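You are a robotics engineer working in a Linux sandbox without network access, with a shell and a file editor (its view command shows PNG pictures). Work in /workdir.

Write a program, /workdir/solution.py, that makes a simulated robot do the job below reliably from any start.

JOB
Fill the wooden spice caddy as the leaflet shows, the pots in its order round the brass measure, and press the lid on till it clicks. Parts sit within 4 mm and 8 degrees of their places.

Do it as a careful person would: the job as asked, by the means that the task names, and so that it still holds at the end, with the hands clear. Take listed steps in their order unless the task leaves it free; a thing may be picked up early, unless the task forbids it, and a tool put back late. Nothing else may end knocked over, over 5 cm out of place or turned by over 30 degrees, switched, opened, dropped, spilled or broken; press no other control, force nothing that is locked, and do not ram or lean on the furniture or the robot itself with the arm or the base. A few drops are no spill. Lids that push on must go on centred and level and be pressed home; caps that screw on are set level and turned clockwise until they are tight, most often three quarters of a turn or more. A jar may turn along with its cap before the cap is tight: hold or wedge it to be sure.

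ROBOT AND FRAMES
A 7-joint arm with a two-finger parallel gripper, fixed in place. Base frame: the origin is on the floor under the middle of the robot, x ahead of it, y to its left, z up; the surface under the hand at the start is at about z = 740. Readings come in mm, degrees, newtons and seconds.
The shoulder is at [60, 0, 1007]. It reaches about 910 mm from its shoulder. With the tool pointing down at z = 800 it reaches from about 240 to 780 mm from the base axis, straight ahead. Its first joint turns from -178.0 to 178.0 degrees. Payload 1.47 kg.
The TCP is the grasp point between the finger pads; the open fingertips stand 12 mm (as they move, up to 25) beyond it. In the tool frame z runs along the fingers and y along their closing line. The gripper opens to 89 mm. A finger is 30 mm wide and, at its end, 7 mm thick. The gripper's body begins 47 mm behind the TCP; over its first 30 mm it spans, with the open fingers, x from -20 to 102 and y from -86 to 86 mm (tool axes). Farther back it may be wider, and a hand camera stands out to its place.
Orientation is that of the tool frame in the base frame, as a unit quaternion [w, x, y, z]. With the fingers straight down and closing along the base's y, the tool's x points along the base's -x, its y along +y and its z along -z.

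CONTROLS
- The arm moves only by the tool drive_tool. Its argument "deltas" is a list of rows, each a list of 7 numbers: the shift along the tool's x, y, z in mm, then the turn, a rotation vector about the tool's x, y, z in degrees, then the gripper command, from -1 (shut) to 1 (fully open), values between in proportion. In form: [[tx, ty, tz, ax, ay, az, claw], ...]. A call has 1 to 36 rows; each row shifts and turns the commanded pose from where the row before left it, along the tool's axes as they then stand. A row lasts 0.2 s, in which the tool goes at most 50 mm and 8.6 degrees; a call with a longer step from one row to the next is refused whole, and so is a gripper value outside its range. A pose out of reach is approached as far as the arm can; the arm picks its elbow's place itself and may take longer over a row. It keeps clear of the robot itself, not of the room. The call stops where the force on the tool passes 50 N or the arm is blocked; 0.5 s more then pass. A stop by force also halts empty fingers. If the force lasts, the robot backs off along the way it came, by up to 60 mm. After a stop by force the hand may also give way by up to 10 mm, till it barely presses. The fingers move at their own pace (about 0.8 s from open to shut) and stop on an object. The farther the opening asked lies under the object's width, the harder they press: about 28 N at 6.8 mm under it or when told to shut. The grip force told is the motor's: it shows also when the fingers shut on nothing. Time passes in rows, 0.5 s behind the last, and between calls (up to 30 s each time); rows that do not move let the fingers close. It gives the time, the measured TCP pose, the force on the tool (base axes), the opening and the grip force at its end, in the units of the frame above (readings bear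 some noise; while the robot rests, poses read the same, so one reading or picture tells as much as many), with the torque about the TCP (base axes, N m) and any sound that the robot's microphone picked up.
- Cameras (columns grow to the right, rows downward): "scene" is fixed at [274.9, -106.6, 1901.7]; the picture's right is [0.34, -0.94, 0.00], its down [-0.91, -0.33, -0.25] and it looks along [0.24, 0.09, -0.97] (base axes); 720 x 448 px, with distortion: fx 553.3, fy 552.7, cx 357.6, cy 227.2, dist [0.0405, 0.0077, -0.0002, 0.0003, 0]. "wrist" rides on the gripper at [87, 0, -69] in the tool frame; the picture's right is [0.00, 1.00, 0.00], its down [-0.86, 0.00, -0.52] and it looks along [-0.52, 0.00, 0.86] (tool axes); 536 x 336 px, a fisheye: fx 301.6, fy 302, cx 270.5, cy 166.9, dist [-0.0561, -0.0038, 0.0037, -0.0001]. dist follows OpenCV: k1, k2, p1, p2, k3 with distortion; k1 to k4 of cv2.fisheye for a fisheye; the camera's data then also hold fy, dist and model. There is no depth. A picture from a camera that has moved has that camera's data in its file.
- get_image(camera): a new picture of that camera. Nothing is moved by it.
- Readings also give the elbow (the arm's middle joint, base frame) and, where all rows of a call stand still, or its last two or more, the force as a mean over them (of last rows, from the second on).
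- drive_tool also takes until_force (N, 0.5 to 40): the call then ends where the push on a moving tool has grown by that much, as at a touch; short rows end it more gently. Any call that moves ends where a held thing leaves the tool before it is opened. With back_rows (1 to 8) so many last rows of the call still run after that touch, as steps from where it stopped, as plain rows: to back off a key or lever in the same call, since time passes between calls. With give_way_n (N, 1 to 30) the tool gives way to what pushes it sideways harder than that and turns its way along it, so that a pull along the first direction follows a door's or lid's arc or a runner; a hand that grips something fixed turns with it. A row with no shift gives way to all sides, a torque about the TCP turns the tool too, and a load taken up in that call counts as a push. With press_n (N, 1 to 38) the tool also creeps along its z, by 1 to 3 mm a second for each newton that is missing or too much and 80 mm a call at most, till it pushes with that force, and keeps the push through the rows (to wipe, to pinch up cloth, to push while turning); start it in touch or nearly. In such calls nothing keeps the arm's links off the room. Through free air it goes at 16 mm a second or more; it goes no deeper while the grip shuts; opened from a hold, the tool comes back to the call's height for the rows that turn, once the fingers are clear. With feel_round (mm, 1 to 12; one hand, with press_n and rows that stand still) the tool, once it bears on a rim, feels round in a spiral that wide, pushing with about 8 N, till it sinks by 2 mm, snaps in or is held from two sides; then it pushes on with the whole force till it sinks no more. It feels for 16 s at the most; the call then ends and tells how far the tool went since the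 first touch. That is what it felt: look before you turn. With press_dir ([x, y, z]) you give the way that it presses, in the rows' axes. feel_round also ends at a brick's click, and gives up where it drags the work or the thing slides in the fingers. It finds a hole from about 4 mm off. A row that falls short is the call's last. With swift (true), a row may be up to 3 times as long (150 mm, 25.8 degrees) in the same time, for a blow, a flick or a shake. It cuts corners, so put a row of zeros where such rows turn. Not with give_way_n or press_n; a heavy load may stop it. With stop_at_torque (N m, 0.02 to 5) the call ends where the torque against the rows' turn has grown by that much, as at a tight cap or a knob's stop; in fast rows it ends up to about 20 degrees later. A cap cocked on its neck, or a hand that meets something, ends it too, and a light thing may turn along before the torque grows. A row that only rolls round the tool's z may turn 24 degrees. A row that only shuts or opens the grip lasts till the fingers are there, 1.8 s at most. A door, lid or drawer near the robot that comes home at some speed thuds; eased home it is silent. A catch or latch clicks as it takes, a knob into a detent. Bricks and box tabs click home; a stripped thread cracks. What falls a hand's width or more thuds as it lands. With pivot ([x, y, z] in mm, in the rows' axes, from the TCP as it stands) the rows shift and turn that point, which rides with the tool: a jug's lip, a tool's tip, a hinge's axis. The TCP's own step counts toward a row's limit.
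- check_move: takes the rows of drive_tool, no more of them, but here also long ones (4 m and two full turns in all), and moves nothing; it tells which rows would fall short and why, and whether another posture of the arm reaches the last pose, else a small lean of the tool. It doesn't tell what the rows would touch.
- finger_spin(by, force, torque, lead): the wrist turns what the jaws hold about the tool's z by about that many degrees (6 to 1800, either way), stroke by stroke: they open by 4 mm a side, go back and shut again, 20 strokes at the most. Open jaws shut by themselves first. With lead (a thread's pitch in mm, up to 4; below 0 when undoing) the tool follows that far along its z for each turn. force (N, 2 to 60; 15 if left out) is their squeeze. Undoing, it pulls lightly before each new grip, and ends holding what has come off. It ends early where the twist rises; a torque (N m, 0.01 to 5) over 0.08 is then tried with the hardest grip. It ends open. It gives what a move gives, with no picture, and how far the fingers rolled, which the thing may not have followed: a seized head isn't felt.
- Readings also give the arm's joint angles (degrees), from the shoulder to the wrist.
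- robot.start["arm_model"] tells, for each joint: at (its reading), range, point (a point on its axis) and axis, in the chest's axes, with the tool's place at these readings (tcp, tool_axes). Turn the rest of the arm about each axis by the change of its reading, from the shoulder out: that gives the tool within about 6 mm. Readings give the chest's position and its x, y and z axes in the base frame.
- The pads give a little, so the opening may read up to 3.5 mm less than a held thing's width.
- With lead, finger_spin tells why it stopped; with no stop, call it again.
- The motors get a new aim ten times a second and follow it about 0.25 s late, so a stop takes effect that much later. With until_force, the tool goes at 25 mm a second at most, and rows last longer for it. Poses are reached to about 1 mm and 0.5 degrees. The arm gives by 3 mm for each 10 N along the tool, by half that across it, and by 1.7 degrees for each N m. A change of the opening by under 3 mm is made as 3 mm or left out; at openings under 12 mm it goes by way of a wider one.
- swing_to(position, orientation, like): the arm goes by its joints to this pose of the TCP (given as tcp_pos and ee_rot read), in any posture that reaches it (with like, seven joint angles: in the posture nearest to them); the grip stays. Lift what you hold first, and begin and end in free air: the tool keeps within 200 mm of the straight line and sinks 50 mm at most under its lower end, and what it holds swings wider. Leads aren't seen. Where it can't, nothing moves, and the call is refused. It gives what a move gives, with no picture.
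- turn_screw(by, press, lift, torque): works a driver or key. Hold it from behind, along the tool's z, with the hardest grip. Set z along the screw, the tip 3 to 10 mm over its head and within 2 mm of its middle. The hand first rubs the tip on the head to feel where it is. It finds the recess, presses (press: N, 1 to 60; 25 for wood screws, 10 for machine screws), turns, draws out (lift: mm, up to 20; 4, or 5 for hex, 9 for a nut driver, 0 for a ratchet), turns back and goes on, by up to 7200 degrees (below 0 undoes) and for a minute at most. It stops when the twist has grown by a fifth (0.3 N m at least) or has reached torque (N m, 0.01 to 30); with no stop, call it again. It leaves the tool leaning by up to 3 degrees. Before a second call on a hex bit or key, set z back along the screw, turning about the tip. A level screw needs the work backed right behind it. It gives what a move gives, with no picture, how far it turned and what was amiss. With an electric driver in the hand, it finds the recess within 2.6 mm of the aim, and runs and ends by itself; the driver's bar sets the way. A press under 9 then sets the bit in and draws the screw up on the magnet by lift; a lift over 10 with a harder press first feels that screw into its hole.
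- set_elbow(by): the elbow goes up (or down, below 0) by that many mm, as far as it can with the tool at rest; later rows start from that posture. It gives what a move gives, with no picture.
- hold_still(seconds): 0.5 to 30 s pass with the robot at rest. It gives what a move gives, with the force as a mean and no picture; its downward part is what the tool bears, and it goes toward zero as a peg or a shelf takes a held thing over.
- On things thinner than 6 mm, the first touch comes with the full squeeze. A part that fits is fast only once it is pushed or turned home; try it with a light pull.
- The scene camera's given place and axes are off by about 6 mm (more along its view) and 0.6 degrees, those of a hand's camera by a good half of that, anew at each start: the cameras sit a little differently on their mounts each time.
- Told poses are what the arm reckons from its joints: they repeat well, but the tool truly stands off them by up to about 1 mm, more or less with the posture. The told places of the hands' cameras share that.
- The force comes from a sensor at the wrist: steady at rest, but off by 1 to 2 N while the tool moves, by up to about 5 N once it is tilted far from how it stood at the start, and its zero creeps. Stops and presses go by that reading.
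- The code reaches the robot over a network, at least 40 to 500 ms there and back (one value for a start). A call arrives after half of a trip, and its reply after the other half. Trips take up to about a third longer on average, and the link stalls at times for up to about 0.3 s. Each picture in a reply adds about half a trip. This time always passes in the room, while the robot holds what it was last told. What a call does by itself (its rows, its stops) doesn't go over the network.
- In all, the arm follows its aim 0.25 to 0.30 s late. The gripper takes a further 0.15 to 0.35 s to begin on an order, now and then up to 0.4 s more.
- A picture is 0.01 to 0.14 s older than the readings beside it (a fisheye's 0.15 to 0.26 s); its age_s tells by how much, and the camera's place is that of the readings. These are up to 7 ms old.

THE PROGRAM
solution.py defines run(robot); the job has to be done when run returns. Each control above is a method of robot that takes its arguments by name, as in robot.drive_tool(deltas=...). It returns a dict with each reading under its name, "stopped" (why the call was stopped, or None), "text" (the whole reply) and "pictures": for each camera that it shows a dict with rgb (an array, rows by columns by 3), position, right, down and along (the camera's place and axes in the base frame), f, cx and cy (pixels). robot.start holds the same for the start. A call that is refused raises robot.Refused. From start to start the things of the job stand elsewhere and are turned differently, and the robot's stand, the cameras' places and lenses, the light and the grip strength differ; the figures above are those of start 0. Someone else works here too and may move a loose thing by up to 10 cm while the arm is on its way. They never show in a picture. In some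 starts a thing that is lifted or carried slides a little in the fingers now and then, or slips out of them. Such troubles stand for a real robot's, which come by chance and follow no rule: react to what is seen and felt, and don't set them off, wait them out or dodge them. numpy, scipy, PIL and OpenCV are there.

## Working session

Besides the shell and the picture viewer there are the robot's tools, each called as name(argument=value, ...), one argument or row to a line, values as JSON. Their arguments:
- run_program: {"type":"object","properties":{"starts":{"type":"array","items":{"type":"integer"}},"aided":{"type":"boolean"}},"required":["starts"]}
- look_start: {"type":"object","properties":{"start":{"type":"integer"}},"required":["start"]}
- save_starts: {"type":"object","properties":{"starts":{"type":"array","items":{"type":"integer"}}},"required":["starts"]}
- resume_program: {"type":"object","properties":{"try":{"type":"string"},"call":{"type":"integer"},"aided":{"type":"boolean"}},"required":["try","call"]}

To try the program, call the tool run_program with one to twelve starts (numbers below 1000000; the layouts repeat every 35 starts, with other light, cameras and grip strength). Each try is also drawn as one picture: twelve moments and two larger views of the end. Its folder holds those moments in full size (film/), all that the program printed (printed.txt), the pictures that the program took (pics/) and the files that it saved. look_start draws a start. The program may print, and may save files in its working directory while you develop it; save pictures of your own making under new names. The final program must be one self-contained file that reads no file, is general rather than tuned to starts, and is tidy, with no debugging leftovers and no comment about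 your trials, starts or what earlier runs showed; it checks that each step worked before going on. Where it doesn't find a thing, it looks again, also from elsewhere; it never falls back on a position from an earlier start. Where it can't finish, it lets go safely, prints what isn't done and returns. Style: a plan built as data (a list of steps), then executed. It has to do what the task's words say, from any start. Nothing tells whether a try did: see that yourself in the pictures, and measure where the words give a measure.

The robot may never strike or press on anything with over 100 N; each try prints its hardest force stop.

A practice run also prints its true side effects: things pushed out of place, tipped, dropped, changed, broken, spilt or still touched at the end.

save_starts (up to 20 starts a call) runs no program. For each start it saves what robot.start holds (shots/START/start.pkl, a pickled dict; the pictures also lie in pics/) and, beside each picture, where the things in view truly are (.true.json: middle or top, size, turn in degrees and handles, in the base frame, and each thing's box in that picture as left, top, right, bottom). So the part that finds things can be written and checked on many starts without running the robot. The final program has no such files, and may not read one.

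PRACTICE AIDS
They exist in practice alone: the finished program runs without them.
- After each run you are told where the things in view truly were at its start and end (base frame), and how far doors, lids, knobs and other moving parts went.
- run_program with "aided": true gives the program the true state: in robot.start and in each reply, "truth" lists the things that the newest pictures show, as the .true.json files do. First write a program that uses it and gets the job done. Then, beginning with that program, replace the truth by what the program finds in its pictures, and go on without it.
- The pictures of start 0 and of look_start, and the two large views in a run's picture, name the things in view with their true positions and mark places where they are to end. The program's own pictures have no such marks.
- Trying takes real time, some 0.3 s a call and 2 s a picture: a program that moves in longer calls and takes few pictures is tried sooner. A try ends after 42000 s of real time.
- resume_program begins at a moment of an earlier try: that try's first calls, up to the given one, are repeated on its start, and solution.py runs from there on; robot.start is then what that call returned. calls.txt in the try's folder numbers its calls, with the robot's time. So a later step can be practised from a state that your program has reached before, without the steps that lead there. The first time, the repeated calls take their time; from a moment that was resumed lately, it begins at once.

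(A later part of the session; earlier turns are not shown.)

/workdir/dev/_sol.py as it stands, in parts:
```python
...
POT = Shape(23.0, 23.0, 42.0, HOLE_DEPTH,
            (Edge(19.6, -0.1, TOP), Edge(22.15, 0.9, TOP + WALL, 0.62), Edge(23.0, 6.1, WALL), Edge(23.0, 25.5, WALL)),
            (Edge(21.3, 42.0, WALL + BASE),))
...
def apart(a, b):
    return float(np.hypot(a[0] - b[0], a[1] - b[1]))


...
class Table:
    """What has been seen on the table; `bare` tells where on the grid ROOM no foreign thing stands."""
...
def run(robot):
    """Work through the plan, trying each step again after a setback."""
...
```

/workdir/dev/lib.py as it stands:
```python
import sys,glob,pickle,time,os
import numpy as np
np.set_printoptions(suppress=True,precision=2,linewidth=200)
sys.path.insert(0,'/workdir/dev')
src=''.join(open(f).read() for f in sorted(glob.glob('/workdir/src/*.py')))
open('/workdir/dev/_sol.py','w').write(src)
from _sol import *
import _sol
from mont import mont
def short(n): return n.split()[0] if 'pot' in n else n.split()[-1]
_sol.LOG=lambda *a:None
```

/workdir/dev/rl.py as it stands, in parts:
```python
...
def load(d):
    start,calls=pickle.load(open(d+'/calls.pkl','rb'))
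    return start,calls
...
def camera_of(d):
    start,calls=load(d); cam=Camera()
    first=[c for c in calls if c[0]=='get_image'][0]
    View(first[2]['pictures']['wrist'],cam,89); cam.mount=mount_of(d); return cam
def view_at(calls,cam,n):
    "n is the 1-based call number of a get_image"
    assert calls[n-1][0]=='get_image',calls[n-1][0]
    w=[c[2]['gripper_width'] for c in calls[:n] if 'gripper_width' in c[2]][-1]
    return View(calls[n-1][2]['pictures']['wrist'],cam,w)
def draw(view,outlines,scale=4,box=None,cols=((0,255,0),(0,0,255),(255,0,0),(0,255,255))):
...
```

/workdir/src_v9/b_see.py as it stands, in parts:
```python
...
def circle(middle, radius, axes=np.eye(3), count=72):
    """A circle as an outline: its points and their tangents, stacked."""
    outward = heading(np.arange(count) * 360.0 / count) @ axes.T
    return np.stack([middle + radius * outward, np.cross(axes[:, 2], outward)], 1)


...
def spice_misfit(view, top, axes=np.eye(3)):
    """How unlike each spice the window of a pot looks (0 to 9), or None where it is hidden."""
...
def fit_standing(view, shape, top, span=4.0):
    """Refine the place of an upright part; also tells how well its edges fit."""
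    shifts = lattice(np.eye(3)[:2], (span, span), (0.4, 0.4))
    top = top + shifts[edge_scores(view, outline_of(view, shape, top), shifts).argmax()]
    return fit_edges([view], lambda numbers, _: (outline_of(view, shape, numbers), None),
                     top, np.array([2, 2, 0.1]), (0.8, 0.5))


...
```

```bash
cd /workdir && cat src/d_plan.py; diff src_v8/d_plan.py src/d_plan.py
```

```text
# ---------------------------------------------------------------- what stands where, and how to take it

ROOM = Grid((620.0, -100.0), 400, 750, 2.0)
CARRY_HEIGHT = TABLE + CADDY_HEIGHT - HOLE_DEPTH + POT.height + 16
LOOK_RISE, SLIDE_LENGTH = 70.0, 70.0
PAD_BITE = 9.0
PICK_PLAY, PLACE_PLAY = 8.0, 3.0
BACK_TILT, FORWARD_TILT = -30.0, 55.0
FOREIGN_RADIUS, FOREIGN_HEIGHT = 27.0, 15.0


def cheapest(options):
    return min(options, key=lambda option: option[0])


@dataclass(frozen=True)
class Grasp:
    """How a part is taken: the tool's tilt, how far under its top, and the yaws at both ends."""
    tilt: float
    drop: float
    pick_yaw: float = 0.0
    place_yaw: float = 0.0

    def pose(self, shape, top, yaw):
        fingers = Pose(top, yaw, self.tilt).axes[:, 2]
        reach = fingertip(2 * shape.grip_radius) - PAD_BITE
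        return Pose(top - self.drop * UP - reach * fingers, yaw, self.tilt)


@dataclass(frozen=True)
class Righting:
    """A move of a fallen part: the poses that take it and set it down, its width there, and its new spot."""
    pick: Pose
    down: Pose
    width: float
    play: float
    spot: np.ndarray = None

    def result(self, rest):
        """How a part that rests so is turned by this move."""
        return rest.pointing(self.down.axes @ self.pick.axes.T @ rest.axes[:, 2])


class Table:
    """What has been seen on the table; `bare` tells where on the grid ROOM no foreign thing stands."""

    def __init__(self):
        self.caddy, self.leaflets, self.bare, self.foreign = None, [], None, []
        self.loose, self.last_seen, self.seated = {}, {}, []
        self.blocked = []

    def standing(self, name, place):
        """The top of a part that stands on the table, as high as the camera measures it."""
        return at_height(place, self.caddy.top[2] - CADDY_HEIGHT + SHAPES[name].height)

    def forget(self, name, place):
        self.loose.pop(name, None)
        self.last_seen[name] = place

    def open_ground(self, grid):
        """The cells of a grid where loose parts may stand."""
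        clear = grid.beyond(self.caddy.top, CADDY_RADIUS + 10) & ~grid.beyond(self.caddy.top, 680)
        for foot, angle in self.leaflets:
            back, side, _ = np.moveaxis((grid.points - foot) @ turn("z", angle), -1, 0)
            clear &= (back < 0) | (abs(side) > LEAFLET_WIDTH / 2)
        return clear

    def notice(self, views, grid):
        """Note the upright loose parts that some views show on a grid; returns their names."""
        def within_range(name):
            return clear & ~grid.beyond(self.loose[name], MOVED_AT_MOST) if name in self.loose else clear

        clear, found = self.open_ground(grid), {}
        if "lid" not in self.seated:
            found["lid"] = find_lid(views, grid, within_range("lid") & grid.beyond(self.caddy.top, 200))
            if found["lid"] is not None:
                clear &= grid.beyond(found["lid"], LID_RADIUS + 10)
        pots = find_pots(views, grid, clear, {name: self.loose.get(name) for name in RING if name not in self.seated})
        for top in pots.values():
            clear &= grid.beyond(top, 30)
        if "measure" not in self.seated:
            found["measure"] = find_measure(views, grid, within_range("measure"))
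        found = {name: self.standing(name, top) for name, top in {**found, **pots}.items() if top is not None}
        self.loose.update(found)
        return list(found)

    def chart(self, views):
        """Note the leaflets, the parts and the foreign things that views of the whole table show."""
        self.leaflets = find_leaflets(views, ROOM)
        self.bare = ROOM.share(views, TABLE, is_table)
        self.notice(views, ROOM)
        for top, radius in self.posts():
            self.bare[~ROOM.beyond(top, radius + 20)] = 1.0
        seen = ROOM.share(views, TABLE, lambda colour: 1.0) * self.open_ground(ROOM)
        island = (ROOM.mean(seen, 0, 75) > 0.9) & (ROOM.mean(self.bare, 75, 95) > 0.55)
        spots = ROOM.peaks(ROOM.mean(1 - self.bare, 0, FOREIGN_RADIUS) * island, 0.7, 2 * FOREIGN_RADIUS, 16)
        self.foreign = [(place + (TABLE + FOREIGN_HEIGHT) * UP, FOREIGN_RADIUS) for place, _ in spots]

    def newcomers(self, name, views):
        """Places on the table where something of a part's size has turned up that is no known thing."""
        radius, posts = SHAPES[name].radius, self.posts((name,))
        views = [view.without(cylinder(top, size + 2, TABLE) for top, size in posts) for view in views]
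        clear = self.open_ground(ROOM) & (ROOM.mean(self.bare, 0, radius) > 0.6)
        odd = ROOM.share(views, TABLE + radius, is_brass if name == "measure" else lambda colour: ~is_table(colour))
        blobs = ROOM.mean(odd, 0, radius) - 0.5 * ROOM.mean(odd, 1.5 * radius, 2.5 * radius)
        return [at_height(place, TABLE + radius) for place, _ in ROOM.peaks(crests(blobs) * clear, 0.08, 30, 12)]

    def intruders(self, name, views):
        """Places on the caddy, or on the parts in it, where something else than these is seen."""
        radius, top = SHAPES[name].radius, self.caddy.top
        seated = [cylinder(self.caddy.seat(other), SHAPES[other].radius + 2, top[2]) for other in self.seated]
        views, grid, places = [view.without(seated) for view in views], Grid(top, 140, 140, 2.0), []
        for z in (top[2] + 16, top[2] + 44)[:1 + bool(seated)]:
            odd = grid.share(views, z, lambda colour: ~is_walnut(colour) & ~is_table(colour))
            blobs = crests(grid.mean(odd, 0, radius + 3)) * ~grid.beyond(top, CADDY_RADIUS)
            places += [at_height(place, z) for place, _ in grid.peaks(blobs, 0.15, 30, 3)]
        return places

    def posts(self, without=()):
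        """The things on the table as upright cylinders: (middle of the top, radius)."""
        tops = {**self.loose, **{name: self.caddy.seat(name) for name in self.seated}}
        posts = [(top, SHAPES[name].grip_radius) for name, top in tops.items() if name not in without]
        if "lid" in tops and "lid" not in without:
            posts.append((tops["lid"] - (LID.height - LID_WALL) * UP, LID_RADIUS))
        return posts + [(self.caddy.top, CADDY_RADIUS)] + self.foreign

    def strain(self, pose, opening, without=()):
        """How tight a pose is for the arm's reach and the hand's room; inf if too tight."""
        slack = min(pose.slack, pose.shifted(LOOK_RISE * UP).slack)
        if (slack < 3 or abs(pose.yaw - bearing(pose.place)) > 160
                or apart(pose.place - HAND_LENGTH * pose.axes[:, 2], SHOULDER) < 170):
            return np.inf
        posts = self.posts(without)
        room = min(clearance(pose.place + hand_points(opening) @ pose.axes.T, posts, self.leaflets),
                   clearance(pose.wrist[None], posts, self.leaflets) - WRIST_RADIUS)
        tried = sum(apart(pose.place, old.place) < 15 and abs(pose.yaw - old.yaw) < 30 for old in self.blocked)
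        return 3 * max(0, 8 - room) + max(0, 16 - slack) + 40 * tried if room > 1.5 else np.inf

    def approach(self, pose):
        """A pose over a grip from which to look at it, drawn back where the open hand would graze a leaflet."""
        for back in (0, 20, 40):
            above = pose.shifted(LOOK_RISE * UP - back * pose.axes[:, 2])
            if clearance(above.place + hand_points(FULL_OPENING) @ above.axes.T, [], self.leaflets) > 10:
                break
        return above

    def side_views(self, place):
        """Two poses from which the camera sees a place aslant, from different sides."""
        poses = [viewpoint(place, 240, bearing(place) + yaw, tilt)
                 for yaw, tilt in ((-45, -8), (45, -8), (-45, 10), (45, 10), (0, 62), (-30, 31), (30, 31), (0, 45))]
        return [pose for pose in poses if self.strain(pose, FULL_OPENING) == 0][:2] or [overview(place, 330)]

    def best_yaw(self, name, grasp, top, play, without):
        """The least strain, and its yaw, with which the hand gets to a part's top."""
        shape, best = SHAPES[name], (np.inf, None)
        for offset in sorted(np.arange(-130.0, 131.0, 5.0), key=abs):
            if abs(offset) / 30 < best[0]:
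                pose = grasp.pose(shape, top, bearing(top) + offset)
                strain = self.strain(pose, 2 * (shape.grip_radius + play), (name, *without))
                best = cheapest([best, (abs(offset) / 30 + strain, pose.yaw)])
        return best

    def plan_grasp(self, name, goal, most_tilt, without=()):
        """The easiest grasp that takes a loose part to a goal, or None."""
        best = (np.inf, None)
        for tilt, drop in product(np.arange(0.0, most_tilt + 1, 5), (9.0, 4.0)):
            grasp, cost = Grasp(tilt, drop), tilt / 2 + 9.0 - drop
            for top, play, end in ((self.loose[name], PICK_PLAY, "pick_yaw"), (goal, PLACE_PLAY, "place_yaw")):
                if cost < best[0]:
                    strain, yaw = self.best_yaw(name, grasp, top, play, without)
                    grasp, cost = replace(grasp, **{end: yaw}), cost + strain
            best = cheapest([best, (cost, grasp)])
        return best[1]

    def reach_for(self, name, point, yaw, tilt, opening):
        """The cost of gripping a part round a point, and the tool's pose for that."""
        pose = Grasp(tilt, 0.0).pose(SHAPES[name], point, wrap(yaw, bearing(point)))
        return self.strain(pose, opening, (name,)) + abs(pose.yaw - bearing(point)) / 30, pose

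    def fallen_grips(self, name, rest):
        """The ways to take a fallen part and turn it to a steady rest: (cost, move, height of the grip then)."""
        shape, axis = SHAPES[name], rest.axes[:, 2]
        end = shape.height / 2 - 9.0
        for side, tilt, along, (play, lift) in product(
                range(0, 360, 30), (BACK_TILT, -20, -10, 0, 15, 30, 45, 55, 65),
                [end] if shape is LID else [0.0, end, -end], ((PICK_PLAY, 0.0), (PLACE_PLAY, 0.0), (2.0, 4.5))):
            across = abs(axis @ heading(rest.yaw + side + 90.0))
            by_ends = across > 0.999 and not along
            if across > 0.15 and not by_ends:
                continue
            width = shape.height if by_ends else 2 * shape.grip_radius
            point = rest.middle + along * axis + lift * UP
            point[2] = max(point[2], TABLE + 19.5)
            cost, pick = self.reach_for(name, point, rest.yaw + side, tilt, width + 2 * play)
            cost += 5 * across + abs(along) / 5 + lift - play
            for down_tilt in np.arange(BACK_TILT, FORWARD_TILT + 1, 5):
                move = Righting(pick, replace(pick, tilt=down_tilt), width, play)
                lean = move.result(rest).lean
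                quarters = round(lean / 90)
                effort = 30 * quarters + (lean - 90 * quarters) ** 2 / 12 + abs(down_tilt) / 10
                height = shape.height / 2 + along * (1 - quarters)
                if height > 15:
                    yield cost + effort, move, max(height, 24.0)

    def plan_righting(self, name, rest):
        """The easiest move, if any, that stands a fallen part up or lays it so that this can be done next."""
        pick_cost, move, height = cheapest(self.fallen_grips(name, rest))
        best = (np.inf, None)
        for spot, offset in product(self.free_spots(name, rest.middle), range(-120, 121, 30)):
            point, yaw = at_height(spot, TABLE + height), bearing(spot) + offset
            cost, down = self.reach_for(name, point, yaw, move.down.tilt, move.width + 2 * PLACE_PLAY)
            move = replace(move, down=down, spot=spot)
            if move.result(rest).lean > 45:
                cost += self.reach_for(name, point, move.result(rest).yaw, BACK_TILT, move.width + 2 * PICK_PLAY)[0]
            best = cheapest([best, (pick_cost + cost + apart(spot, rest.middle) / 50, move)])
        return best[1]

    def plan_slide(self, name, place):
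        """A pose with the shut fingertips on top of a part, and a free way along which to slide it nearer.

        A narrow part is touched just behind its middle, so that it does not tip.
        """
        shape, side, best = SHAPES[name], bearing(place), (np.inf, None, None)
        foot = circle(at_height(place, TABLE + 14), shape.radius)[:, 0]
        for veer, offset, tilt in product(range(-75, 76, 15), range(-60, 61, 15), (20, 35, 50, 65)):
            way = -SLIDE_LENGTH * heading(side + veer)
            touch = at_height(place, TABLE + LID_WALL) + (85.0 if shape is LID else -6.0) * unit(way)
            pose = Pose(touch, side + offset, tilt)
            pose = pose.shifted(pose.axes @ [15.0, 0.0, -fingertip(0.0)])
            swept = np.concatenate([foot + share * way for share in (0.3, 0.6, 1.0)])
            room = clearance(swept, self.posts((name,)), self.leaflets)
            if room > 2:
                strain = sum(self.strain(pose.shifted(share * way), 0.0, (name,)) for share in (0, 1))
                best = cheapest([best, (strain - 2 * room + (abs(veer) + abs(offset) / 3 + tilt) / 10, pose, way)])
        if best[1] is None:
            raise Setback(f"{title(name)} can't be reached")
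        return best[1:]

    def free_spots(self, name, near, least=0.0):
        """Tops of a part if it stood on bare table within easy reach, at least so far from a place.

        Things whose height is not known are given twice the berth of the others.
        """
        def distance(place):
            return np.linalg.norm(ROOM.points[..., :2] - place[:2], axis=-1)

        radius, bare = SHAPES[name].radius, (ROOM.mean(self.bare, 0, 6) > 0.4).astype(np.uint8)
        known = np.min([distance(top) - size for top, size in self.posts((name,))], axis=0) - radius
        unknown = ROOM.step * cv2.distanceTransform(bare, cv2.DIST_L2, 5) - radius
        gap = np.minimum(np.minimum(known, unknown / 2), 60)
        free = ((ROOM.mean(self.bare, 0, radius + 25) > 0.85) & (gap > 12) & (distance(near) >= least)
                & (distance(SHOULDER) > 330) & (distance(SHOULDER) < 660))
        spots = ROOM.peaks(np.where(free, 8 * gap - distance(near), -np.inf), -np.inf, 70, 16)
        if not spots:
            raise Setback(f"there is no free spot for {title(name)}")
        return [self.standing(name, place) for place, _ in spots]


240c240,243
<         """Tops of a part if it stood on bare table within easy reach, at least so far from a place."""
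---
>         """Tops of a part if it stood on bare table within easy reach, at least so far from a place.
> 
>         Things whose height is not known are given twice the berth of the others.
>         """
244,245c247,250
<         radius = SHAPES[name].radius
<         gap = np.minimum(np.min([distance(top) - size for top, size in self.posts((name,))], axis=0) - radius, 60)
---
>         radius, bare = SHAPES[name].radius, (ROOM.mean(self.bare, 0, 6) > 0.4).astype(np.uint8)
>         known = np.min([distance(top) - size for top, size in self.posts((name,))], axis=0) - radius
>         unknown = ROOM.step * cv2.distanceTransform(bare, cv2.DIST_L2, 5) - radius
>         gap = np.minimum(np.minimum(known, unknown / 2), 60)
```

```bash
cd /workdir && sed -n 1,8p runs/037_start4209/log.txt | cut -c1-900; cat dev/t41.py
```

```text
#12 unwind (13.20 21.90 -48.90 99.90 25.20 42.20 -15.90) ([ 619.26 -314.83 1002.83] -29.38 25)
#20 calib ([ 634.88 -325.73  773.71] 187.53) [ 3.18 -1.96 -2.47  0.01 -0.2   0.1 ] 0.89
#20 loose {lid:[ 586.   -626.    813.71] measure:[ 454.   -382.    779.71] black:[ 500.   -136.    781.71] green:[ 714.   -134.    781.71] red:[716.    36.   781.71] yellow:[520.   -12.   781.71] brown:[392.   -58.   781.71] beige:[618.   -20.   781.71] white:[876.   -50.   781.71]} (([ 782. -322.  740.] -2.00) ([998. 204. 740.] 0.00) ([790. 570. 740.] 0.00))
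#20 grasp measure (0.00 9.00 -44.11 -29.54)
#22 spot measure True [ 454.   -382.    779.71] [ 453.81 -382.5   779.71] 0.67
#27 gripped measure 32.00 [ 453.72 -381.93  779.75] 0.69
#27 spice measure None
#30 held measure [ 0.72  0.31 -0.61] -0.60 0.73
from lib import *
import cv2
T=pickle.load(open('tables.pkl','rb'))
def tab(n):
    t=Table(); t.__dict__.update(pickle.loads(pickle.dumps(T[n]))); return t
def px(p): i,j=ROOM.cell(np.asarray(p)); return (int(ROOM.points.shape[1]-1-j),int(ROOM.points.shape[0]-1-i))
def draw(n):
    t=tab(n); im=np.repeat((t.bare[::-1,::-1]*255).clip(0,255).astype(np.uint8)[...,None],3,2).copy()
    for top,r in t.posts(): cv2.circle(im,px(top),int(r/2),(255,0,0),1)
    far=max(RING,key=lambda k:apart(t.loose[k],SHOULDER))
    for name,col in((far,(0,0,255)),('lid',(0,160,0))):
        for k,s in enumerate(t.free_spots(name,t.loose[name])[:4]): cv2.circle(im,px(s),int(SHAPES[name].radius/2),col,3 if k==0 else 1)
    cv2.putText(im,str(n),(5,25),0,.9,(0,255,255),2); return cv2.resize(im,None,fx=.66,fy=.66,interpolation=cv2.INTER_AREA)
if __name__=='__main__': cv2.imwrite('../viz/a.png',mont([draw(int(n)) for n in sys.argv[1:]],3))
```

```bash
cd /workdir && cat dev/rep.py dev/rl.py dev/lib.py; sed -n 8,58p runs/037_start4209/log.txt | cut -c1-200; grep -n "def find_pots" -A45 src/b_see.py; grep -n "def peaks" -A25 src/b_see.py
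```

```text
import sys,glob,re
# short report of a run's logs
for d in sorted(glob.glob('/workdir/runs/'+sys.argv[1]+'*'),key=lambda d:int(d.split('start')[1])):
    L=open(d+'/log.txt').read().splitlines(); print('==',d.split('/')[-1],L[-1].split()[0])
    for l in L:
        w=l.split(); nums=[float(x) for x in re.findall(r'-?\d+\.\d*',l)]
        k=w[1] if len(w)>1 and l.startswith('#') else 'other'
        show=k in('STOP','SETBACK','REFUSED','CRASH','other','found','shift','felt','fallen','right')
        if k=='HEARD' and w[2]!='snap': show=True
        if k=='held' and (max(map(abs,nums[:4]))>1.5 or nums[-1]<0.5): show=True
        if k=='caddy' and (max(map(abs,nums[:4]))>1.2 or nums[-1]<0.6): show=True
        if k=='after' and (max(map(abs,nums[:2]))>2 or nums[-1]<0.55): show=True
        if k=='spot' and (w[3]=='False' or nums[-1]<0.55): show=True
        if k=='gripped' and nums[-1]<0.5: show=True
        if k=='calib' and nums[-1]<0.85: show=True
        if k=='eased' and nums[2]>2: show=True
        if k=='down' and abs(nums[2])>2.5: show=True
        if k=='press' and (w[2]!='20' or nums[2]>2): show=True
        if show: print('  ',re.sub(r'\s+',' ',l)[:170])
    print('   eased',sum(' eased ' in l for l in L),'of',sum(' insert ' in l for l in L),'snap',[l.split()[0] for l in L if 'HEARD snap' in l])
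from lib import *
def load(d):
    start,calls=pickle.load(open(d+'/calls.pkl','rb'))
    return start,calls
def truth_of(start,calls,upto=None):
    T={}
    for r in [start]+[c[2] for c in calls[:upto]]:
        for t in r.get('truth',[]) or []:
            if 'docker' not in t['name']: T[short(t['name'])]=t
    return T
def mount_of(d):
    import re
    for l in open(d+('/log.txt' if os.path.exists(d+'/log.txt') else '/printed.txt')):
        if ' calib ' in l:
            m=re.findall(r'\[([^\]]*)\]',l)[-1]; return np.array([float(x) for x in m.split()])
def camera_of(d):
    start,calls=load(d); cam=Camera()
    first=[c for c in calls if c[0]=='get_image'][0]
    View(first[2]['pictures']['wrist'],cam,89); cam.mount=mount_of(d); return cam
def view_at(calls,cam,n):
    "n is the 1-based call number of a get_image"
    assert calls[n-1][0]=='get_image',calls[n-1][0]
    w=[c[2]['gripper_width'] for c in calls[:n] if 'gripper_width' in c[2]][-1]
    return View(calls[n-1][2]['pictures']['wrist'],cam,w)
def draw(view,outlines,scale=4,box=None,cols=((0,255,0),(0,0,255),(255,0,0),(0,255,255))):
    im=cv2.resize(view.lens['rgb'][...,::-1].copy(),None,fx=scale,fy=scale,interpolation=cv2.INTER_CUBIC)
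    allp=[]
    for o,c in zip(outlines,cols*5):
        px=(view.pixels(o[:,0] if o.ndim==3 else o)+0.5)*scale-0.5; allp.append(px)
        for p in px: cv2.circle(im,(int(round(p[0])),int(round(p[1]))),1,c,-1)
    if box:
        m=np.concatenate(allp).mean(0).astype(int); im=cv2.copyMakeBorder(im,box,box,box,box,0); im=im[m[1]:m[1]+2*box,m[0]:m[0]+2*box]
    return im
import sys,glob,pickle,time,os
import numpy as np
np.set_printoptions(suppress=True,precision=2,linewidth=200)
sys.path.insert(0,'/workdir/dev')
src=''.join(open(f).read() for f in sorted(glob.glob('/workdir/src/*.py')))
open('/workdir/dev/_sol.py','w').write(src)
from _sol import *
import _sol
from mont import mont
def short(n): return n.split()[0] if 'pot' in n else n.split()[-1]
_sol.LOG=lambda *a:None
#30 held measure [ 0.72  0.31 -0.61] -0.60 0.73
#30 caddy [-0.01 -0.16  0.02] -0.03 0.91
#32 insert measure [ 0.22 -0.2  -0.49]
#36 after measure [-0.89  0.04 -0.01] 0.70
#36 spice measure None
#36 grasp beige (0.00 9.00 -2.05 -23.64)
#38 spot beige True [618.   -20.   781.71] [618.92 -21.18 781.83] 0.69
#43 gripped beige 45.60 [618.98 -20.9  781.92] 0.73
#43 spice beige {yellow:9.00 red:9.00 white:8.90 green:9.00 black:8.95 beige:0.79 brown:7.24}
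#46 held beige [ 0.26 -0.04 -0.27] 0.46 0.75
#46 caddy [ 0.06  0.45 -0.08] 0.07 0.85
#48 insert beige [ 0.15 -0.27 -0.1 ]
#52 after beige [-0.9   0.48  0.08] 0.80
#52 spice beige {yellow:9.00 red:9.00 white:8.97 green:9.00 black:9.00 beige:0.40 brown:7.84}
#52 grasp black (0.00 9.00 -17.18 -24.26)
#54 spot black True [ 500.   -136.    781.71] [ 499.19 -136.76  781.67] 0.78
#59 gripped black 45.60 [ 499.17 -136.54  781.72] 0.84
#59 spice black {yellow:9.00 red:9.00 white:8.68 green:9.00 black:0.64 beige:8.70 brown:8.84}
#62 held black [-0.08 -0.01  0.08] 0.17 0.80
#62 caddy [ 0.08 -0.05  0.07] -0.00 0.85
#64 insert black [ 0.64 -0.53 -0.2 ]
#68 after black [-0.61  0.15 -0.  ] 0.84
#68 spice black {yellow:9.00 red:9.00 white:6.55 green:9.00 black:2.66 beige:7.94 brown:8.98}
#68 grasp green (10.00 9.00 -11.53 -43.41)
#70 spot green True [ 712.   -133.    781.73] [ 713.11 -133.84  781.74] 0.73
#75 gripped green 45.60 [ 713.21 -133.79  781.78] 0.82
#75 spice green {yellow:9.00 red:9.00 white:9.00 green:1.79 black:9.00 beige:9.00 brown:9.00}
#78 held green [ 0.24  0.01 -0.24] -0.29 0.81
#78 caddy [0.2  0.09 0.16] 0.14 0.81
#80 insert green [ 0.9  -0.56 -0.46]
#84 after green [-0.46  0.85  0.01] 0.83
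#84 spice green {yellow:5.00 red:5.00 white:4.00 green:3.44 black:5.00 beige:5.00 brown:5.00}
#84 grasp white None
#84 shift white [708.     2.   781.88] (35.00 9.00 -28.51 0.18)
#88 spot white True [876.   -50.   781.71] [875.89 -48.56 781.88] 0.59
#93 gripped white 45.60 [876.36 -48.59 781.85] 0.61
#93 spice white {yellow:9.00 red:9.00 white:1.65 green:9.00 black:8.04 beige:7.65 brown:9.00}
#96 down white [ 0.29  0.09 42.09]
#96 SETBACK seat the white pot the white pot did not come down on the table
#99 down white [ 0.29  0.49 41.89]
#99 SETBACK seat the white pot the white pot did not come down on the table
#102 down white [-0.11  0.09 40.39]
#102 SETBACK seat the white pot the white pot did not come down on the table
#105 down white [ 0.09 -0.51 -0.01]
#112 leads white ((([676.   4. 761.] 0 0) 0.64) (([624. 264. 763.] 108 90) 0.14) (([502. 340. 763.] 336 90) 0.09) (([522. -14. 761.] 0 0) 0.51))
#116 found white ([676.   4. 761.] 0 0) 0.67
#116 grasp white (5.00 9.00 10.37 6.82)
#118 spot white True [676.     4.   781.88] [676.42   4.17 781.9 ] 0.65
#123 gripped white 45.90 [676.42   4.74 781.99] 0.66
#123 spice white {yellow:9.00 red:9.00 white:3.00 green:9.00 black:7.03 beige:6.87 brown:9.00}
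#126 held white [ 0.38 -0.11 -0.45] 0.24 0.72
358:def find_pots(views, grid, clear, expected):
359-    """The tops of the pots seen in the clear part of a grid; `expected` maps names to places or None."""
360-    z = TABLE + POT.height
361-    score = grid.roundness(views, z, 18.5, 24.0) - np.maximum(grid.roundness(views, z, 3.0, 9.0), 0)
362-    tops, costs = [], []
363-    for place, value in grid.peaks(score * clear, 0.25, 40, 25):
364-        misfits = [misfit for misfit in (spice_misfit(view, place + z * UP) for view in views) if misfit]
365-        if misfits:
366-            tops.append(place + z * UP)
367-            costs.append([np.median([misfit[name] for misfit in misfits]) + 10 * max(0.0, 0.55 - value)
368-                          + surprise(place, known) for name, known in expected.items()])
369-    if not tops or not expected:
370-        return {}
371-    costs = np.minimum(costs, 4.0)
372-    return {list(expected)[j]: tops[i] for i, j in zip(*linear_sum_assignment(costs)) if costs[i, j] < 4.0}
373-
374-
375-def surprise(place, known):
376-    """What it costs to take a thing at a place for the one last seen at another."""
377-    if known is None:
378-        return 0.0
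379-    return -1.5 if apart(place, known) < 10 else 0.0 if apart(place, known) < MOVED_AT_MOST else np.inf
380-
381-
382-def find_measure(views, grid, clear):
383-    """The top of the measure in the clear part of a grid, or None."""
384-    z = TABLE + MEASURE.height
385-    brass = grid.share(views, z, is_brass)
386-    dark = grid.share(views, z, lambda colour: colour[..., 0] < -0.4)
387-    blob = grid.mean(np.maximum(brass, 0.6 * dark), 0, 14) - grid.mean(brass, 18, 21)
388-    score = blob * np.minimum(grid.mean(brass, 0, 19), 0.3) / 0.3 * grid.roundness(views, z, 13.5, 17.0)
389-    return next((place + z * UP for place, _ in grid.peaks(score * clear, 0.08, 1, 1)), None)
390-
391-
392-def find_lid(views, grid, clear):
393-    """The top of the lid's knob in the clear part of a grid, or None."""
394-    z = TABLE + LID_WALL
395-    wood = grid.share(views, z, is_walnut)
396-    score = (grid.mean(wood, 98, 107) - 0.5 * grid.mean(wood, 35, 65)) * grid.roundness(views, z, 95, 110)
397-    return next((place + (TABLE + LID.height) * UP for place, _ in grid.peaks(score * clear, 0.12, 1, 1)), None)
398-
399-
400-def lattice(directions, spans, steps):
401-    """Shifts that fill a box whose sides run along some directions."""
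402-    ticks = [step * np.arange(-round(span / step), round(span / step) + 1) for span, step in zip(spans, steps)]
403-    return np.array(list(product(*ticks))) @ np.array(directions)
133:    def peaks(self, score, least, spacing, most):
134-        score, found = score.copy(), []
135-        while len(found) < most and score.max() > least:
136-            place = self.points[np.unravel_index(score.argmax(), score.shape)]
137-            found.append((place, float(score.max())))
138-            score[~self.beyond(place, spacing)] = -np.inf
139-        return found
140-
141-
142-def convolve(values, kernel):
143-    return cv2.filter2D(values.astype(np.float32), -1, kernel.astype(np.float32),
144-                        borderType=cv2.BORDER_CONSTANT)
145-
146-
147-def crests(values):
148-    """The values at their local maxima, and zero elsewhere."""
149-    return values * (values >= cv2.dilate(values, np.ones((7, 7))))
150-
151-
152-def is_table(colour):
153-    return (abs(colour[..., 1]) < 0.06) & (abs(colour[..., 2]) < 0.11) & (abs(colour[..., 0]) < 0.4)
154-
155-
156-def is_walnut(colour):
157-    redness = colour[..., 1] - 0.6 * colour[..., 2]
158-    return (redness > 0.09) & (redness < 0.5) & (colour[..., 0] < 0.1)
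```

```bash
cd /workdir/dev && cat > t44.py <<'EOF'
# replay a logged run and trace changes to table.loose
from rl import *
class Stop(Exception): pass
class Replay:
    class Refused(Exception): pass
    def __init__(s,d,upto=None): s.start,s.calls=load(d); s.n=0; s.upto=upto or len(s.calls)
    def __getattr__(s,name):
        def f(**k):
            if s.n>=s.upto: raise Stop()
            c=s.calls[s.n]; s.n+=1
            if c[0]!=name: raise Stop('diverged %d'%s.n)
            if 'refused' in c[2]: raise s.Refused(c[2]['refused'])
            return c[2]
        return f
def trace(d,upto=None,least=4):
    r=Replay(d,upto); out=[]
    orig=Table.notice
    def notice(self,views,grid):
        before=dict(self.loose); res=orig(self,views,grid)
        for k in res:
            if k in before and apart(before[k],self.loose[k])>least: out.append((r.n,k,before[k][:2].round(),self.loose[k][:2].round(),len(views)))
        return res
    Table.notice=notice
    try: _sol.run(r)
    except Stop as e: 
        if e.args: out.append(e.args)
    finally: Table.notice=orig
    return out
if __name__=='__main__':
    for o in trace(sys.argv[1],int(sys.argv[2]) if len(sys.argv)>2 else None): print(o)
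EOF
time python3 t44.py ../runs/037_start4209
```

```text
Traceback (most recent call last):
  File "/workdir/dev/t44.py", line 30, in <module>
    for o in trace(sys.argv[1],int(sys.argv[2]) if len(sys.argv)>2 else None): print(o)
             ~~~~~^^^^^^^^^^^^^^^^^^^^^^^^^^^^^^^^^^^^^^^^^^^^^^^^^^^^^^^^^^^
  File "/workdir/dev/t44.py", line 24, in trace
    try: _sol.run(r)
         ^^^^
NameError: name '_sol' is not defined

real	0m0.447s
user	0m0.589s
sys	0m0.049s
```

```bash
cd /workdir/dev && sed -i 's/^from rl import \*/from rl import *\nimport _sol/' t44.py && time python3 t44.py ../runs/037_start4209
```

```text
seat the white pot: the white pot did not come down on the table
seat the white pot: the white pot did not come down on the table
seat the white pot: the white pot did not come down on the table
The caddy is filled and its lid has clicked home.
(38, 'yellow', array([520., -12.]), array([524., -11.]), 1)
(38, 'red', array([716.,  36.]), array([724., 125.]), 1)
(54, 'yellow', array([524., -11.]), array([520., -12.]), 1)
(112, 'red', array([724., 125.]), array([714.,  38.]), 2)
(118, 'yellow', array([520., -10.]), array([527.,  -9.]), 1)
(168, 'yellow', array([527.,  -9.]), array([521., -11.]), 1)
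real	0m25.248s
user	0m31.190s
sys	0m0.296s
```

```bash
cd /workdir/dev && cat > t45.py <<'EOF'
from rl import *
import cv2
d='../runs/037_start4209'
start,calls=load(d); cam=camera_of(d); v=view_at(calls,cam,38)
ol=[circle(np.array([x,y,781.7]),22.) for x,y in ((716,36),(724,125),(619,-21))]
cv2.imwrite('../viz/a.png',draw(v,ol,2))
for x,y in ((716,36),(724,125),(619,-21)):
    p=np.array([x,y,781.7]); print(fit_standing(v,POT,p),spice_misfit(v,p))
EOF
python3 t45.py; sed -n 1,360p ../src/b_see.py
```

```text
(array([714.51,  36.05, 781.69]), np.float64(0.7473781780349547)) None
(array([724.85, 127.35, 781.7 ]), np.float64(0.23358586593711977)) {'yellow': np.float64(9.0), 'red': np.float64(3.5982239694098235), 'white': np.float64(9.0), 'green': np.float64(9.0), 'black': np.float64(9.0), 'beige': np.float64(9.0), 'brown': np.float64(9.0)}
(array([618.89, -21.19, 781.79]), np.float64(0.6943858424481177)) {'yellow': np.float64(9.0), 'red': np.float64(9.0), 'white': np.float64(8.936784430571125), 'green': np.float64(9.0), 'black': np.float64(9.0), 'beige': np.float64(0.17141269665983383), 'brown': np.float64(8.755509160581632)}
# ---------------------------------------------------------------- pictures

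class Camera:
    """What is known of the wrist camera: the table's colour in it and its mounting error."""

    def __init__(self):
        self.table = None
        self.mount = np.zeros(6)


class View:
    """One wrist picture, in colours relative to the table, with the fingers masked out."""

    def __init__(self, picture, camera, opening):
        self.lens, self.camera = picture, camera
        left, _, right = np.linalg.svd(np.array([picture[k] for k in ("right", "down", "along")]).T)
        self.axes, self.place = left @ right, np.array(picture["position"], float)
        self.tool_axes = self.axes @ (turn("y", -CAMERA_LEAN) @ turn("z", 90)).T
        self.tcp = self.place - self.tool_axes @ CAMERA_PLACE
        self.free = np.zeros(picture["rgb"].shape[:2], np.uint8)
        self.free[3:-3, 3:-3] = 1
        margin = 1.0 if camera.mount.any() else 5.0
        for box in hand_boxes(opening)[:8]:
            corners = np.array(list(product(*[(low - margin, high + margin) for low, high in box])))
            self.paint(self.free, self.tcp + corners @ self.tool_axes.T, 0)
        self.colour, self.field = self.relative_colours(picture["rgb"]), None

    def relative_colours(self, rgb):
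        """A picture's colours less the table's tint and its local brightness."""
        red, green, blue = cv2.split(np.log(rgb.astype(np.float32) + 8))
        colour = np.dstack([(red + green + blue) / 3, red - green, green - blue])
        if self.camera.table is None:
            self.camera.table = np.median(colour[self.free > 0][:, 1:], axis=0)
        colour[..., 1:] -= self.camera.table
        table = np.exp(-((colour[..., 1:] / 0.05) ** 2).sum(-1)) * self.free + 1e-3
        level = cv2.GaussianBlur(table * colour[..., 0], (0, 0), 30) / cv2.GaussianBlur(table, (0, 0), 30)
        colour[..., 0] -= level
        return colour

    @property
    def edge_field(self):
        """Each pixel's edge direction as (cos, sin) of its doubled angle, longest on sharp edges."""
        if self.field is None:
            dy, dx = np.gradient(cv2.GaussianBlur(self.colour * np.float32([1, 2, 2]), (0, 0), 0.8), axis=(0, 1))
            xx, yy, xy = (dx * dx).sum(-1), (dy * dy).sum(-1), (dx * dy).sum(-1)
            scale = self.free / (0.5 * (xx + yy) + cv2.GaussianBlur(xx + yy, (0, 0), 2.0) + 0.03 ** 2)
            self.field = np.dstack([(xx - yy) * scale, 2 * xy * scale]).astype(np.float32)
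        return self.field

    def paint(self, mask, points, value):
        cv2.fillConvexPoly(mask, cv2.convexHull(self.pixels(points).round().astype(np.int32)), value)

    def without(self, bodies):
        """The same view with some convex bodies, each given by points, masked out."""
        view = copy(self)
        view.free, view.field = self.free.copy(), None
        for points in bodies:
            view.paint(view.free, points, 0)
        return view

    def pixels(self, points, mount=None):
        """Where points in the base frame lie in the fisheye picture."""
        mount = self.camera.mount if mount is None else mount
        local = ((points - self.place) @ self.axes - mount[:3]) @ spin(mount[3:])
        across = np.hypot(local[..., 0], local[..., 1]) + 1e-9
        angle = np.minimum(np.arctan2(across, local[..., 2]), 1.4)
        scale = angle * np.polyval([*self.lens["dist"][::-1], 1.0], angle ** 2) / across
        focus, middle = (self.lens["f"], self.lens["fy"]), (self.lens["cx"], self.lens["cy"])
        return local[..., :2] * scale[..., None] * focus + middle

    def sample(self, pixels):
        """The colours at a two-dimensional array of pixels, and which of them can be seen."""
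        pixels = pixels.astype(np.float32)
        return (cv2.remap(self.colour, pixels, None, cv2.INTER_CUBIC, borderMode=cv2.BORDER_REPLICATE),
                cv2.remap(self.free, pixels, None, cv2.INTER_NEAREST) > 0)

    def colours(self, points):
        return self.sample(self.pixels(points))

    def shows(self, place):
        return self.colours(circle(place, 20.0)[None, :, 0])[1].mean() > 0.7


class Grid:
    """A level patch of the room on which pictures are laid out flat."""

    def __init__(self, middle, half_x, half_y, step):
        self.step = step
        self.points = np.stack(np.meshgrid(middle[0] + np.arange(-half_x, half_x + step, step),
                                           middle[1] + np.arange(-half_y, half_y + step, step),
                                           [0.0], indexing="ij"), -1)[:, :, 0]

    def cell(self, place):
        return tuple(np.round((place[:2] - self.points[0, 0, :2]) / self.step).astype(int))

    def beyond(self, place, radius):
        return np.linalg.norm(self.points[..., :2] - place[:2], axis=-1) > radius

    def flat(self, view, z):
        return view.colours(self.points + z * UP)

    def band(self, inner, outer):
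        """A ring-shaped kernel that sums to one, and the direction of each of its cells."""
        cells = int(outer / self.step) + 1
        x, y = np.mgrid[-cells:cells + 1, -cells:cells + 1] * self.step
        radius = np.hypot(x, y)
        kernel = np.clip(np.minimum(radius - inner, outer - radius) / self.step + 0.5, 0, 1)
        return kernel / kernel.sum(), np.arctan2(y, x)

    def mean(self, values, inner, outer):
        return convolve(values, self.band(inner, outer)[0])

    def roundness(self, views, z, inner, outer):
        """From 0 to 1: how well edges run round each cell between two radii, in all views."""
        kernel, angle = self.band(inner, outer)
        total, weight = 0.0, 0.25
        for view in views:
            colour, seen = self.flat(view, z)
            colour = cv2.GaussianBlur(colour * np.float32([1, 2, 2]), (0, 0), 0.8)
            dx, dy = np.gradient(colour, self.step, axis=(0, 1))
            xx, yy, xy = (dx * dx).sum(-1), (dy * dy).sum(-1), (dx * dy).sum(-1)
            scale = seen / (xx + yy + 0.03 ** 2)
            total = (total + convolve((xx - yy) * scale, kernel * np.cos(2 * angle))
                     + convolve(2 * xy * scale, kernel * np.sin(2 * angle)))
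            weight = weight + convolve(seen, kernel)
        return total / weight

    def share(self, views, z, test):
        """From 0 to 1: in how many of the views that see a cell its colour passes a test."""
        flats = [self.flat(view, z) for view in views]
        return sum(test(colour) * seen for colour, seen in flats) / (sum(seen for _, seen in flats) + 0.01)

    def peaks(self, score, least, spacing, most):
        score, found = score.copy(), []
        while len(found) < most and score.max() > least:
            place = self.points[np.unravel_index(score.argmax(), score.shape)]
            found.append((place, float(score.max())))
            score[~self.beyond(place, spacing)] = -np.inf
        return found


def convolve(values, kernel):
    return cv2.filter2D(values.astype(np.float32), -1, kernel.astype(np.float32),
                        borderType=cv2.BORDER_CONSTANT)


def crests(values):
    """The values at their local maxima, and zero elsewhere."""
    return values * (values >= cv2.dilate(values, np.ones((7, 7))))


def is_table(colour):
    return (abs(colour[..., 1]) < 0.06) & (abs(colour[..., 2]) < 0.11) & (abs(colour[..., 0]) < 0.4)


def is_walnut(colour):
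    redness = colour[..., 1] - 0.6 * colour[..., 2]
    return (redness > 0.09) & (redness < 0.5) & (colour[..., 0] < 0.1)


def is_brass(colour):
    return (colour[..., 2] > 0.3) & (colour[..., 1] > -0.08) & (colour[..., 1] < 0.7 * colour[..., 2])


def is_paper(colour):
    return (colour[..., 2] < -0.1) & (colour[..., 1] < -0.04) & (colour[..., 0] > -0.25)


# ---------------------------------------------------------------- fitting circles to edges

def circle(middle, radius, axes=np.eye(3), count=72):
    """A circle as an outline: its points and their tangents, stacked."""
    outward = heading(np.arange(count) * 360.0 / count) @ axes.T
    return np.stack([middle + radius * outward, np.cross(axes[:, 2], outward)], 1)


def cylinder(top, radius, bottom):
    """Points round both ends of an upright cylinder."""
    return np.concatenate([circle(middle, radius)[:, 0] for middle in (top, at_height(top, bottom))])


def outline_of(view, shape, top, axes=np.eye(3)):
    """The edges of a part as one view sees them; points that face away get no tangent."""
    axis, lines = axes[:, 2], []
    for edge in shape.edges:
        line = circle(top - edge.depth * axis, edge.radius, axes, 144 if edge.radius > 50 else 72)
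        points, tangents = line[:, 0], line[:, 1]
        sight = unit(view.place - points)
        facing = {"top": sight @ axis, "wall": (sight * np.cross(tangents, axis)).sum(1), "base": -sight @ axis}
        shown = np.max([facing[face] for face in edge.faces], axis=0) > 0.18
        lines.append(np.stack([points + edge.bulge * unit(np.cross(tangents, sight)), tangents * shown[:, None]], 1))
    return np.concatenate(lines)


def pixel_normals(view, outline, mount=None):
    """The pixels of an outline, and the unit vectors across it."""
    here = view.pixels(outline[:, 0], mount)
    along = view.pixels(outline[:, 0] + 0.1 * outline[:, 1], mount) - here
    return here, unit(along[:, ::-1] * [1, -1])


def edge_scores(view, outline, shifts, mount=None):
    """For each shift of an outline, how well it runs along edges in a view."""
    shown = outline[:, 1].any(1)
    if not shown.any():
        return np.zeros(len(shifts))
    outline = outline[shown]
    across, down = pixel_normals(view, outline, mount)[1].T
    pixels = view.pixels(outline[:, 0] + shifts[:, None], mount).astype(np.float32)
    field = cv2.remap(view.edge_field, pixels, None, cv2.INTER_LINEAR)
    return (field[..., 0] * (across ** 2 - down ** 2) + field[..., 1] * 2 * across * down).mean(1)


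def agreement(view, outline, mount=None):
    """From 0 to 1: how well as much of an outline as can be seen runs along edges."""
    shown = outline[:, 1].any(1)
    seen = shown & view.sample(view.pixels(outline[None, :, 0], mount))[1][0]
    return edge_scores(view, outline, np.zeros((1, 3)), mount)[0] * shown.sum() / (seen.sum() + 10)


def find_edges(view, reach, outline, mount):
    """The strongest colour step within reach of each point of an outline: pixel, normal, and whether found."""
    points, tangents = outline[:, 0], outline[:, 1]
    here, normal = pixel_normals(view, outline, mount)
    across = unit(np.cross(tangents, view.place - points))
    span = np.maximum(reach * abs(((view.pixels(points + across, mount) - here) * normal).sum(1)), 1.2)
    steps = np.arange(-span.max() - 2.5, span.max() + 2.5, 0.25)
    colour, seen = view.sample(here[:, None] + steps[:, None] * normal[:, None])
    slope = np.gradient(cv2.GaussianBlur(colour, (15, 1), 2.8), 0.25, axis=1)
    strength = np.linalg.norm(slope * [1, 2, 2], axis=-1)
    inside = abs(steps) <= span[:, None]
    peak = (strength >= np.roll(strength, 1, 1)) & (strength >= np.roll(strength, -1, 1)) & inside
    best = (strength * peak).argmax(1)
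    found = (seen | ~inside).all(1) & tangents.any(1) & ((strength * peak).max(1) > 0.03)
    return here + steps[best][:, None] * normal, normal, found


def fit_edges(views, model, guess, spread, reaches):
    """Adjust numbers till model(numbers, index) = (outline, mount) lies on each view's edges.

    Returns the numbers and the outline's agreement with the edges.
    """
    def cost(trial, edges, tolerance):
        gaps = []
        for index, (view, (pixel, normal, found)) in enumerate(zip(views, edges)):
            outline, mount = model(trial, index)
            gaps.append(((pixel - view.pixels(outline[:, 0], mount)) * normal).sum(1)[found])
        gaps = np.concatenate(gaps) / tolerance
        return np.r_[0.7 * np.sign(gaps) * np.sqrt(np.log1p(gaps ** 2)), (trial - guess) / spread]

    numbers = np.array(guess, float)
    for reach in reaches:
        edges = [find_edges(view, reach, *model(numbers, index)) for index, view in enumerate(views)]
        numbers = least_squares(cost, numbers, x_scale="jac", max_nfev=12, args=(edges, max(0.4, 0.3 * reach))).x
    return numbers, np.mean([agreement(view, *model(numbers, index)) for index, view in enumerate(views)])


# ---------------------------------------------------------------- finding the things

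@dataclass(frozen=True)
class Caddy:
    """The middle of the caddy's top face and the direction of its first hole."""
    top: np.ndarray
    angle: float

    def hole(self, name):
        if name not in RING:
            return self.top
        return self.top + RING_RADIUS * heading(self.angle + RING.index(name) * 360.0 / len(RING))

    def seat(self, name):
        """The top of a part when it is home."""
        return self.hole(name) + (SHAPES[name].height - SHAPES[name].overlap) * UP

    def outline(self, holes=FILLING):
        return np.reshape([circle(self.hole(name), POT_HOLE if name in RING else MEASURE_HOLE, count=48)
                           for name in holes], (-1, 2, 3))

    def emptiness(self, views, shape, place):
        """How well some views show an empty hole of a part's size at a place."""
        holes = [name for name in FILLING if SHAPES[name] is shape and apart(self.hole(name), place) < 20]
        return np.mean([agreement(view, self.outline(holes)) for view in views]) if holes else 0.0


def find_caddy(views, grid, angle=180.0, seated=()):
    """The caddy, roughly, with its first hole near a direction; None if it isn't seen."""
    z = TABLE + CADDY_HEIGHT
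    wood = grid.share(views, z, is_walnut)
    disc = np.clip(grid.mean(wood, 0, 105) - 0.5 * grid.mean(wood, 125, 140), 0, 0.3) / 0.3
    empty = grid.roundness(views, z, POT_HOLE - 2.5, POT_HOLE + 2.5)
    full = grid.roundness(views, z + POT.height - HOLE_DEPTH, 18.5, 24.0) if seated else None
    best = (0.2, None)
    most = 180.0 if 0 < len(set(seated) & set(RING)) < len(RING) else 24.0
    for trial in angle + np.arange(-most, most + 1, 2.0):
        shifts = np.round([Caddy(np.zeros(3), trial).hole(name)[:2] / grid.step for name in RING]).astype(int)
        score = disc * np.mean([np.roll(full if name in seated else empty, -shift, (0, 1))
                                for name, shift in zip(RING, shifts)], axis=0)
        for place, value in grid.peaks(score, best[0], 1, 1):
            best = (value, Caddy(place + z * UP, trial))
    return best[1]


def calibrate(views, caddy):
    """Fit the caddy and the camera's mounting error together to views from several sides."""
    def model(numbers, index):
        wobble = numbers[10 + 6 * index:16 + 6 * index]
        return Caddy(numbers[:3], numbers[3]).outline(), numbers[4:10] + wobble

    guess = np.r_[caddy.top, caddy.angle, np.zeros(6 + 6 * len(views))]
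    spread = np.r_[20, 20, 0.7, 10, [3] * 3, [0.3] * 3, ([0.3] * 3 + [0.06] * 3) * len(views)]
    numbers, support = fit_edges(views, model, guess, spread, (9, 5, 2.5, 1.5))
    return Caddy(numbers[:3], numbers[3]), numbers[4:10], support


def find_leaflets(views, grid):
    """For each leaflet on the table, the middle of its foot and the way it leans back."""
    paper = grid.share(views, TABLE, is_paper)
    table = grid.share(views, TABLE, is_table)
    cells = int((LEAFLET_WIDTH / 2 + 40) / grid.step)
    x, y = np.mgrid[-cells:cells + 1, -cells:cells + 1] * grid.step
    angles, scores = np.arange(-20.0, 21.0, 2.0), []
    for angle in angles:
        back, side = np.tensordot(turn("z", -angle)[:2, :2], [x, y], 1)
        within = abs(side) < LEAFLET_WIDTH / 2
        foot, before = within & (back > 0) & (back < 10), within & (back < 0) & (back > -10)
        beside = ~within & (abs(side) < LEAFLET_WIDTH / 2 + 30) & (back > 0) & (back < 10)
        step = foot / foot.sum() - before / before.sum()
        score = convolve(paper, step - 0.5 * beside / beside.sum()) - 0.2 * convolve(table, step)
        scores.append(score * (convolve(table, before / before.sum()) > 0.2))
    best = angles[np.argmax(scores, axis=0)]
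    return [(place + TABLE * UP, float(best[grid.cell(place)]))
            for place, _ in grid.peaks(np.max(scores, axis=0), 0.5, LEAFLET_WIDTH, 3)]


def spice_misfit(view, top, axes=np.eye(3)):
    """How unlike each spice the window of a pot looks (0 to 9), or None where it is hidden."""
    disc = np.array([circle(top, radius, axes, 24)[:, 0] for radius in (4, 8, 11, 14, 16)])
    colour, seen = view.colours(disc)
    if seen.mean() < 0.6:
        return None
    gaps = colour[..., None, :] - list(SPICES.values())
    gaps[..., 0] /= np.where(gaps[..., 0] < 0, 2.2, 1.0)
    misfit = np.minimum(((gaps / [0.2, 0.07, 0.12]) ** 2).sum(-1), 9)
    bead, _ = view.colours(circle(top, 21.0, axes)[None, :, 0])
    if np.median(bead[0, :, 0]) > 0.2:
        glare = colour[..., 0] > 0.25
        misfit[glare] = [1.5 if name == "white" else 3.0 for name in SPICES]
    return dict(zip(SPICES, misfit[seen].mean(0)))


def wrong_spice(name, view, top):
    """Whether a pot's window clearly shows another spice than the one named."""
    misfit = spice_misfit(view, top) if name in RING else None
    LOG('spice', name, misfit)
    return bool(misfit) and misfit[name] > min(misfit.values()) + 2


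def find_pots(views, grid, clear, expected):
    """The tops of the pots seen in the clear part of a grid; `expected` maps names to places or None."""
    z = TABLE + POT.height
```

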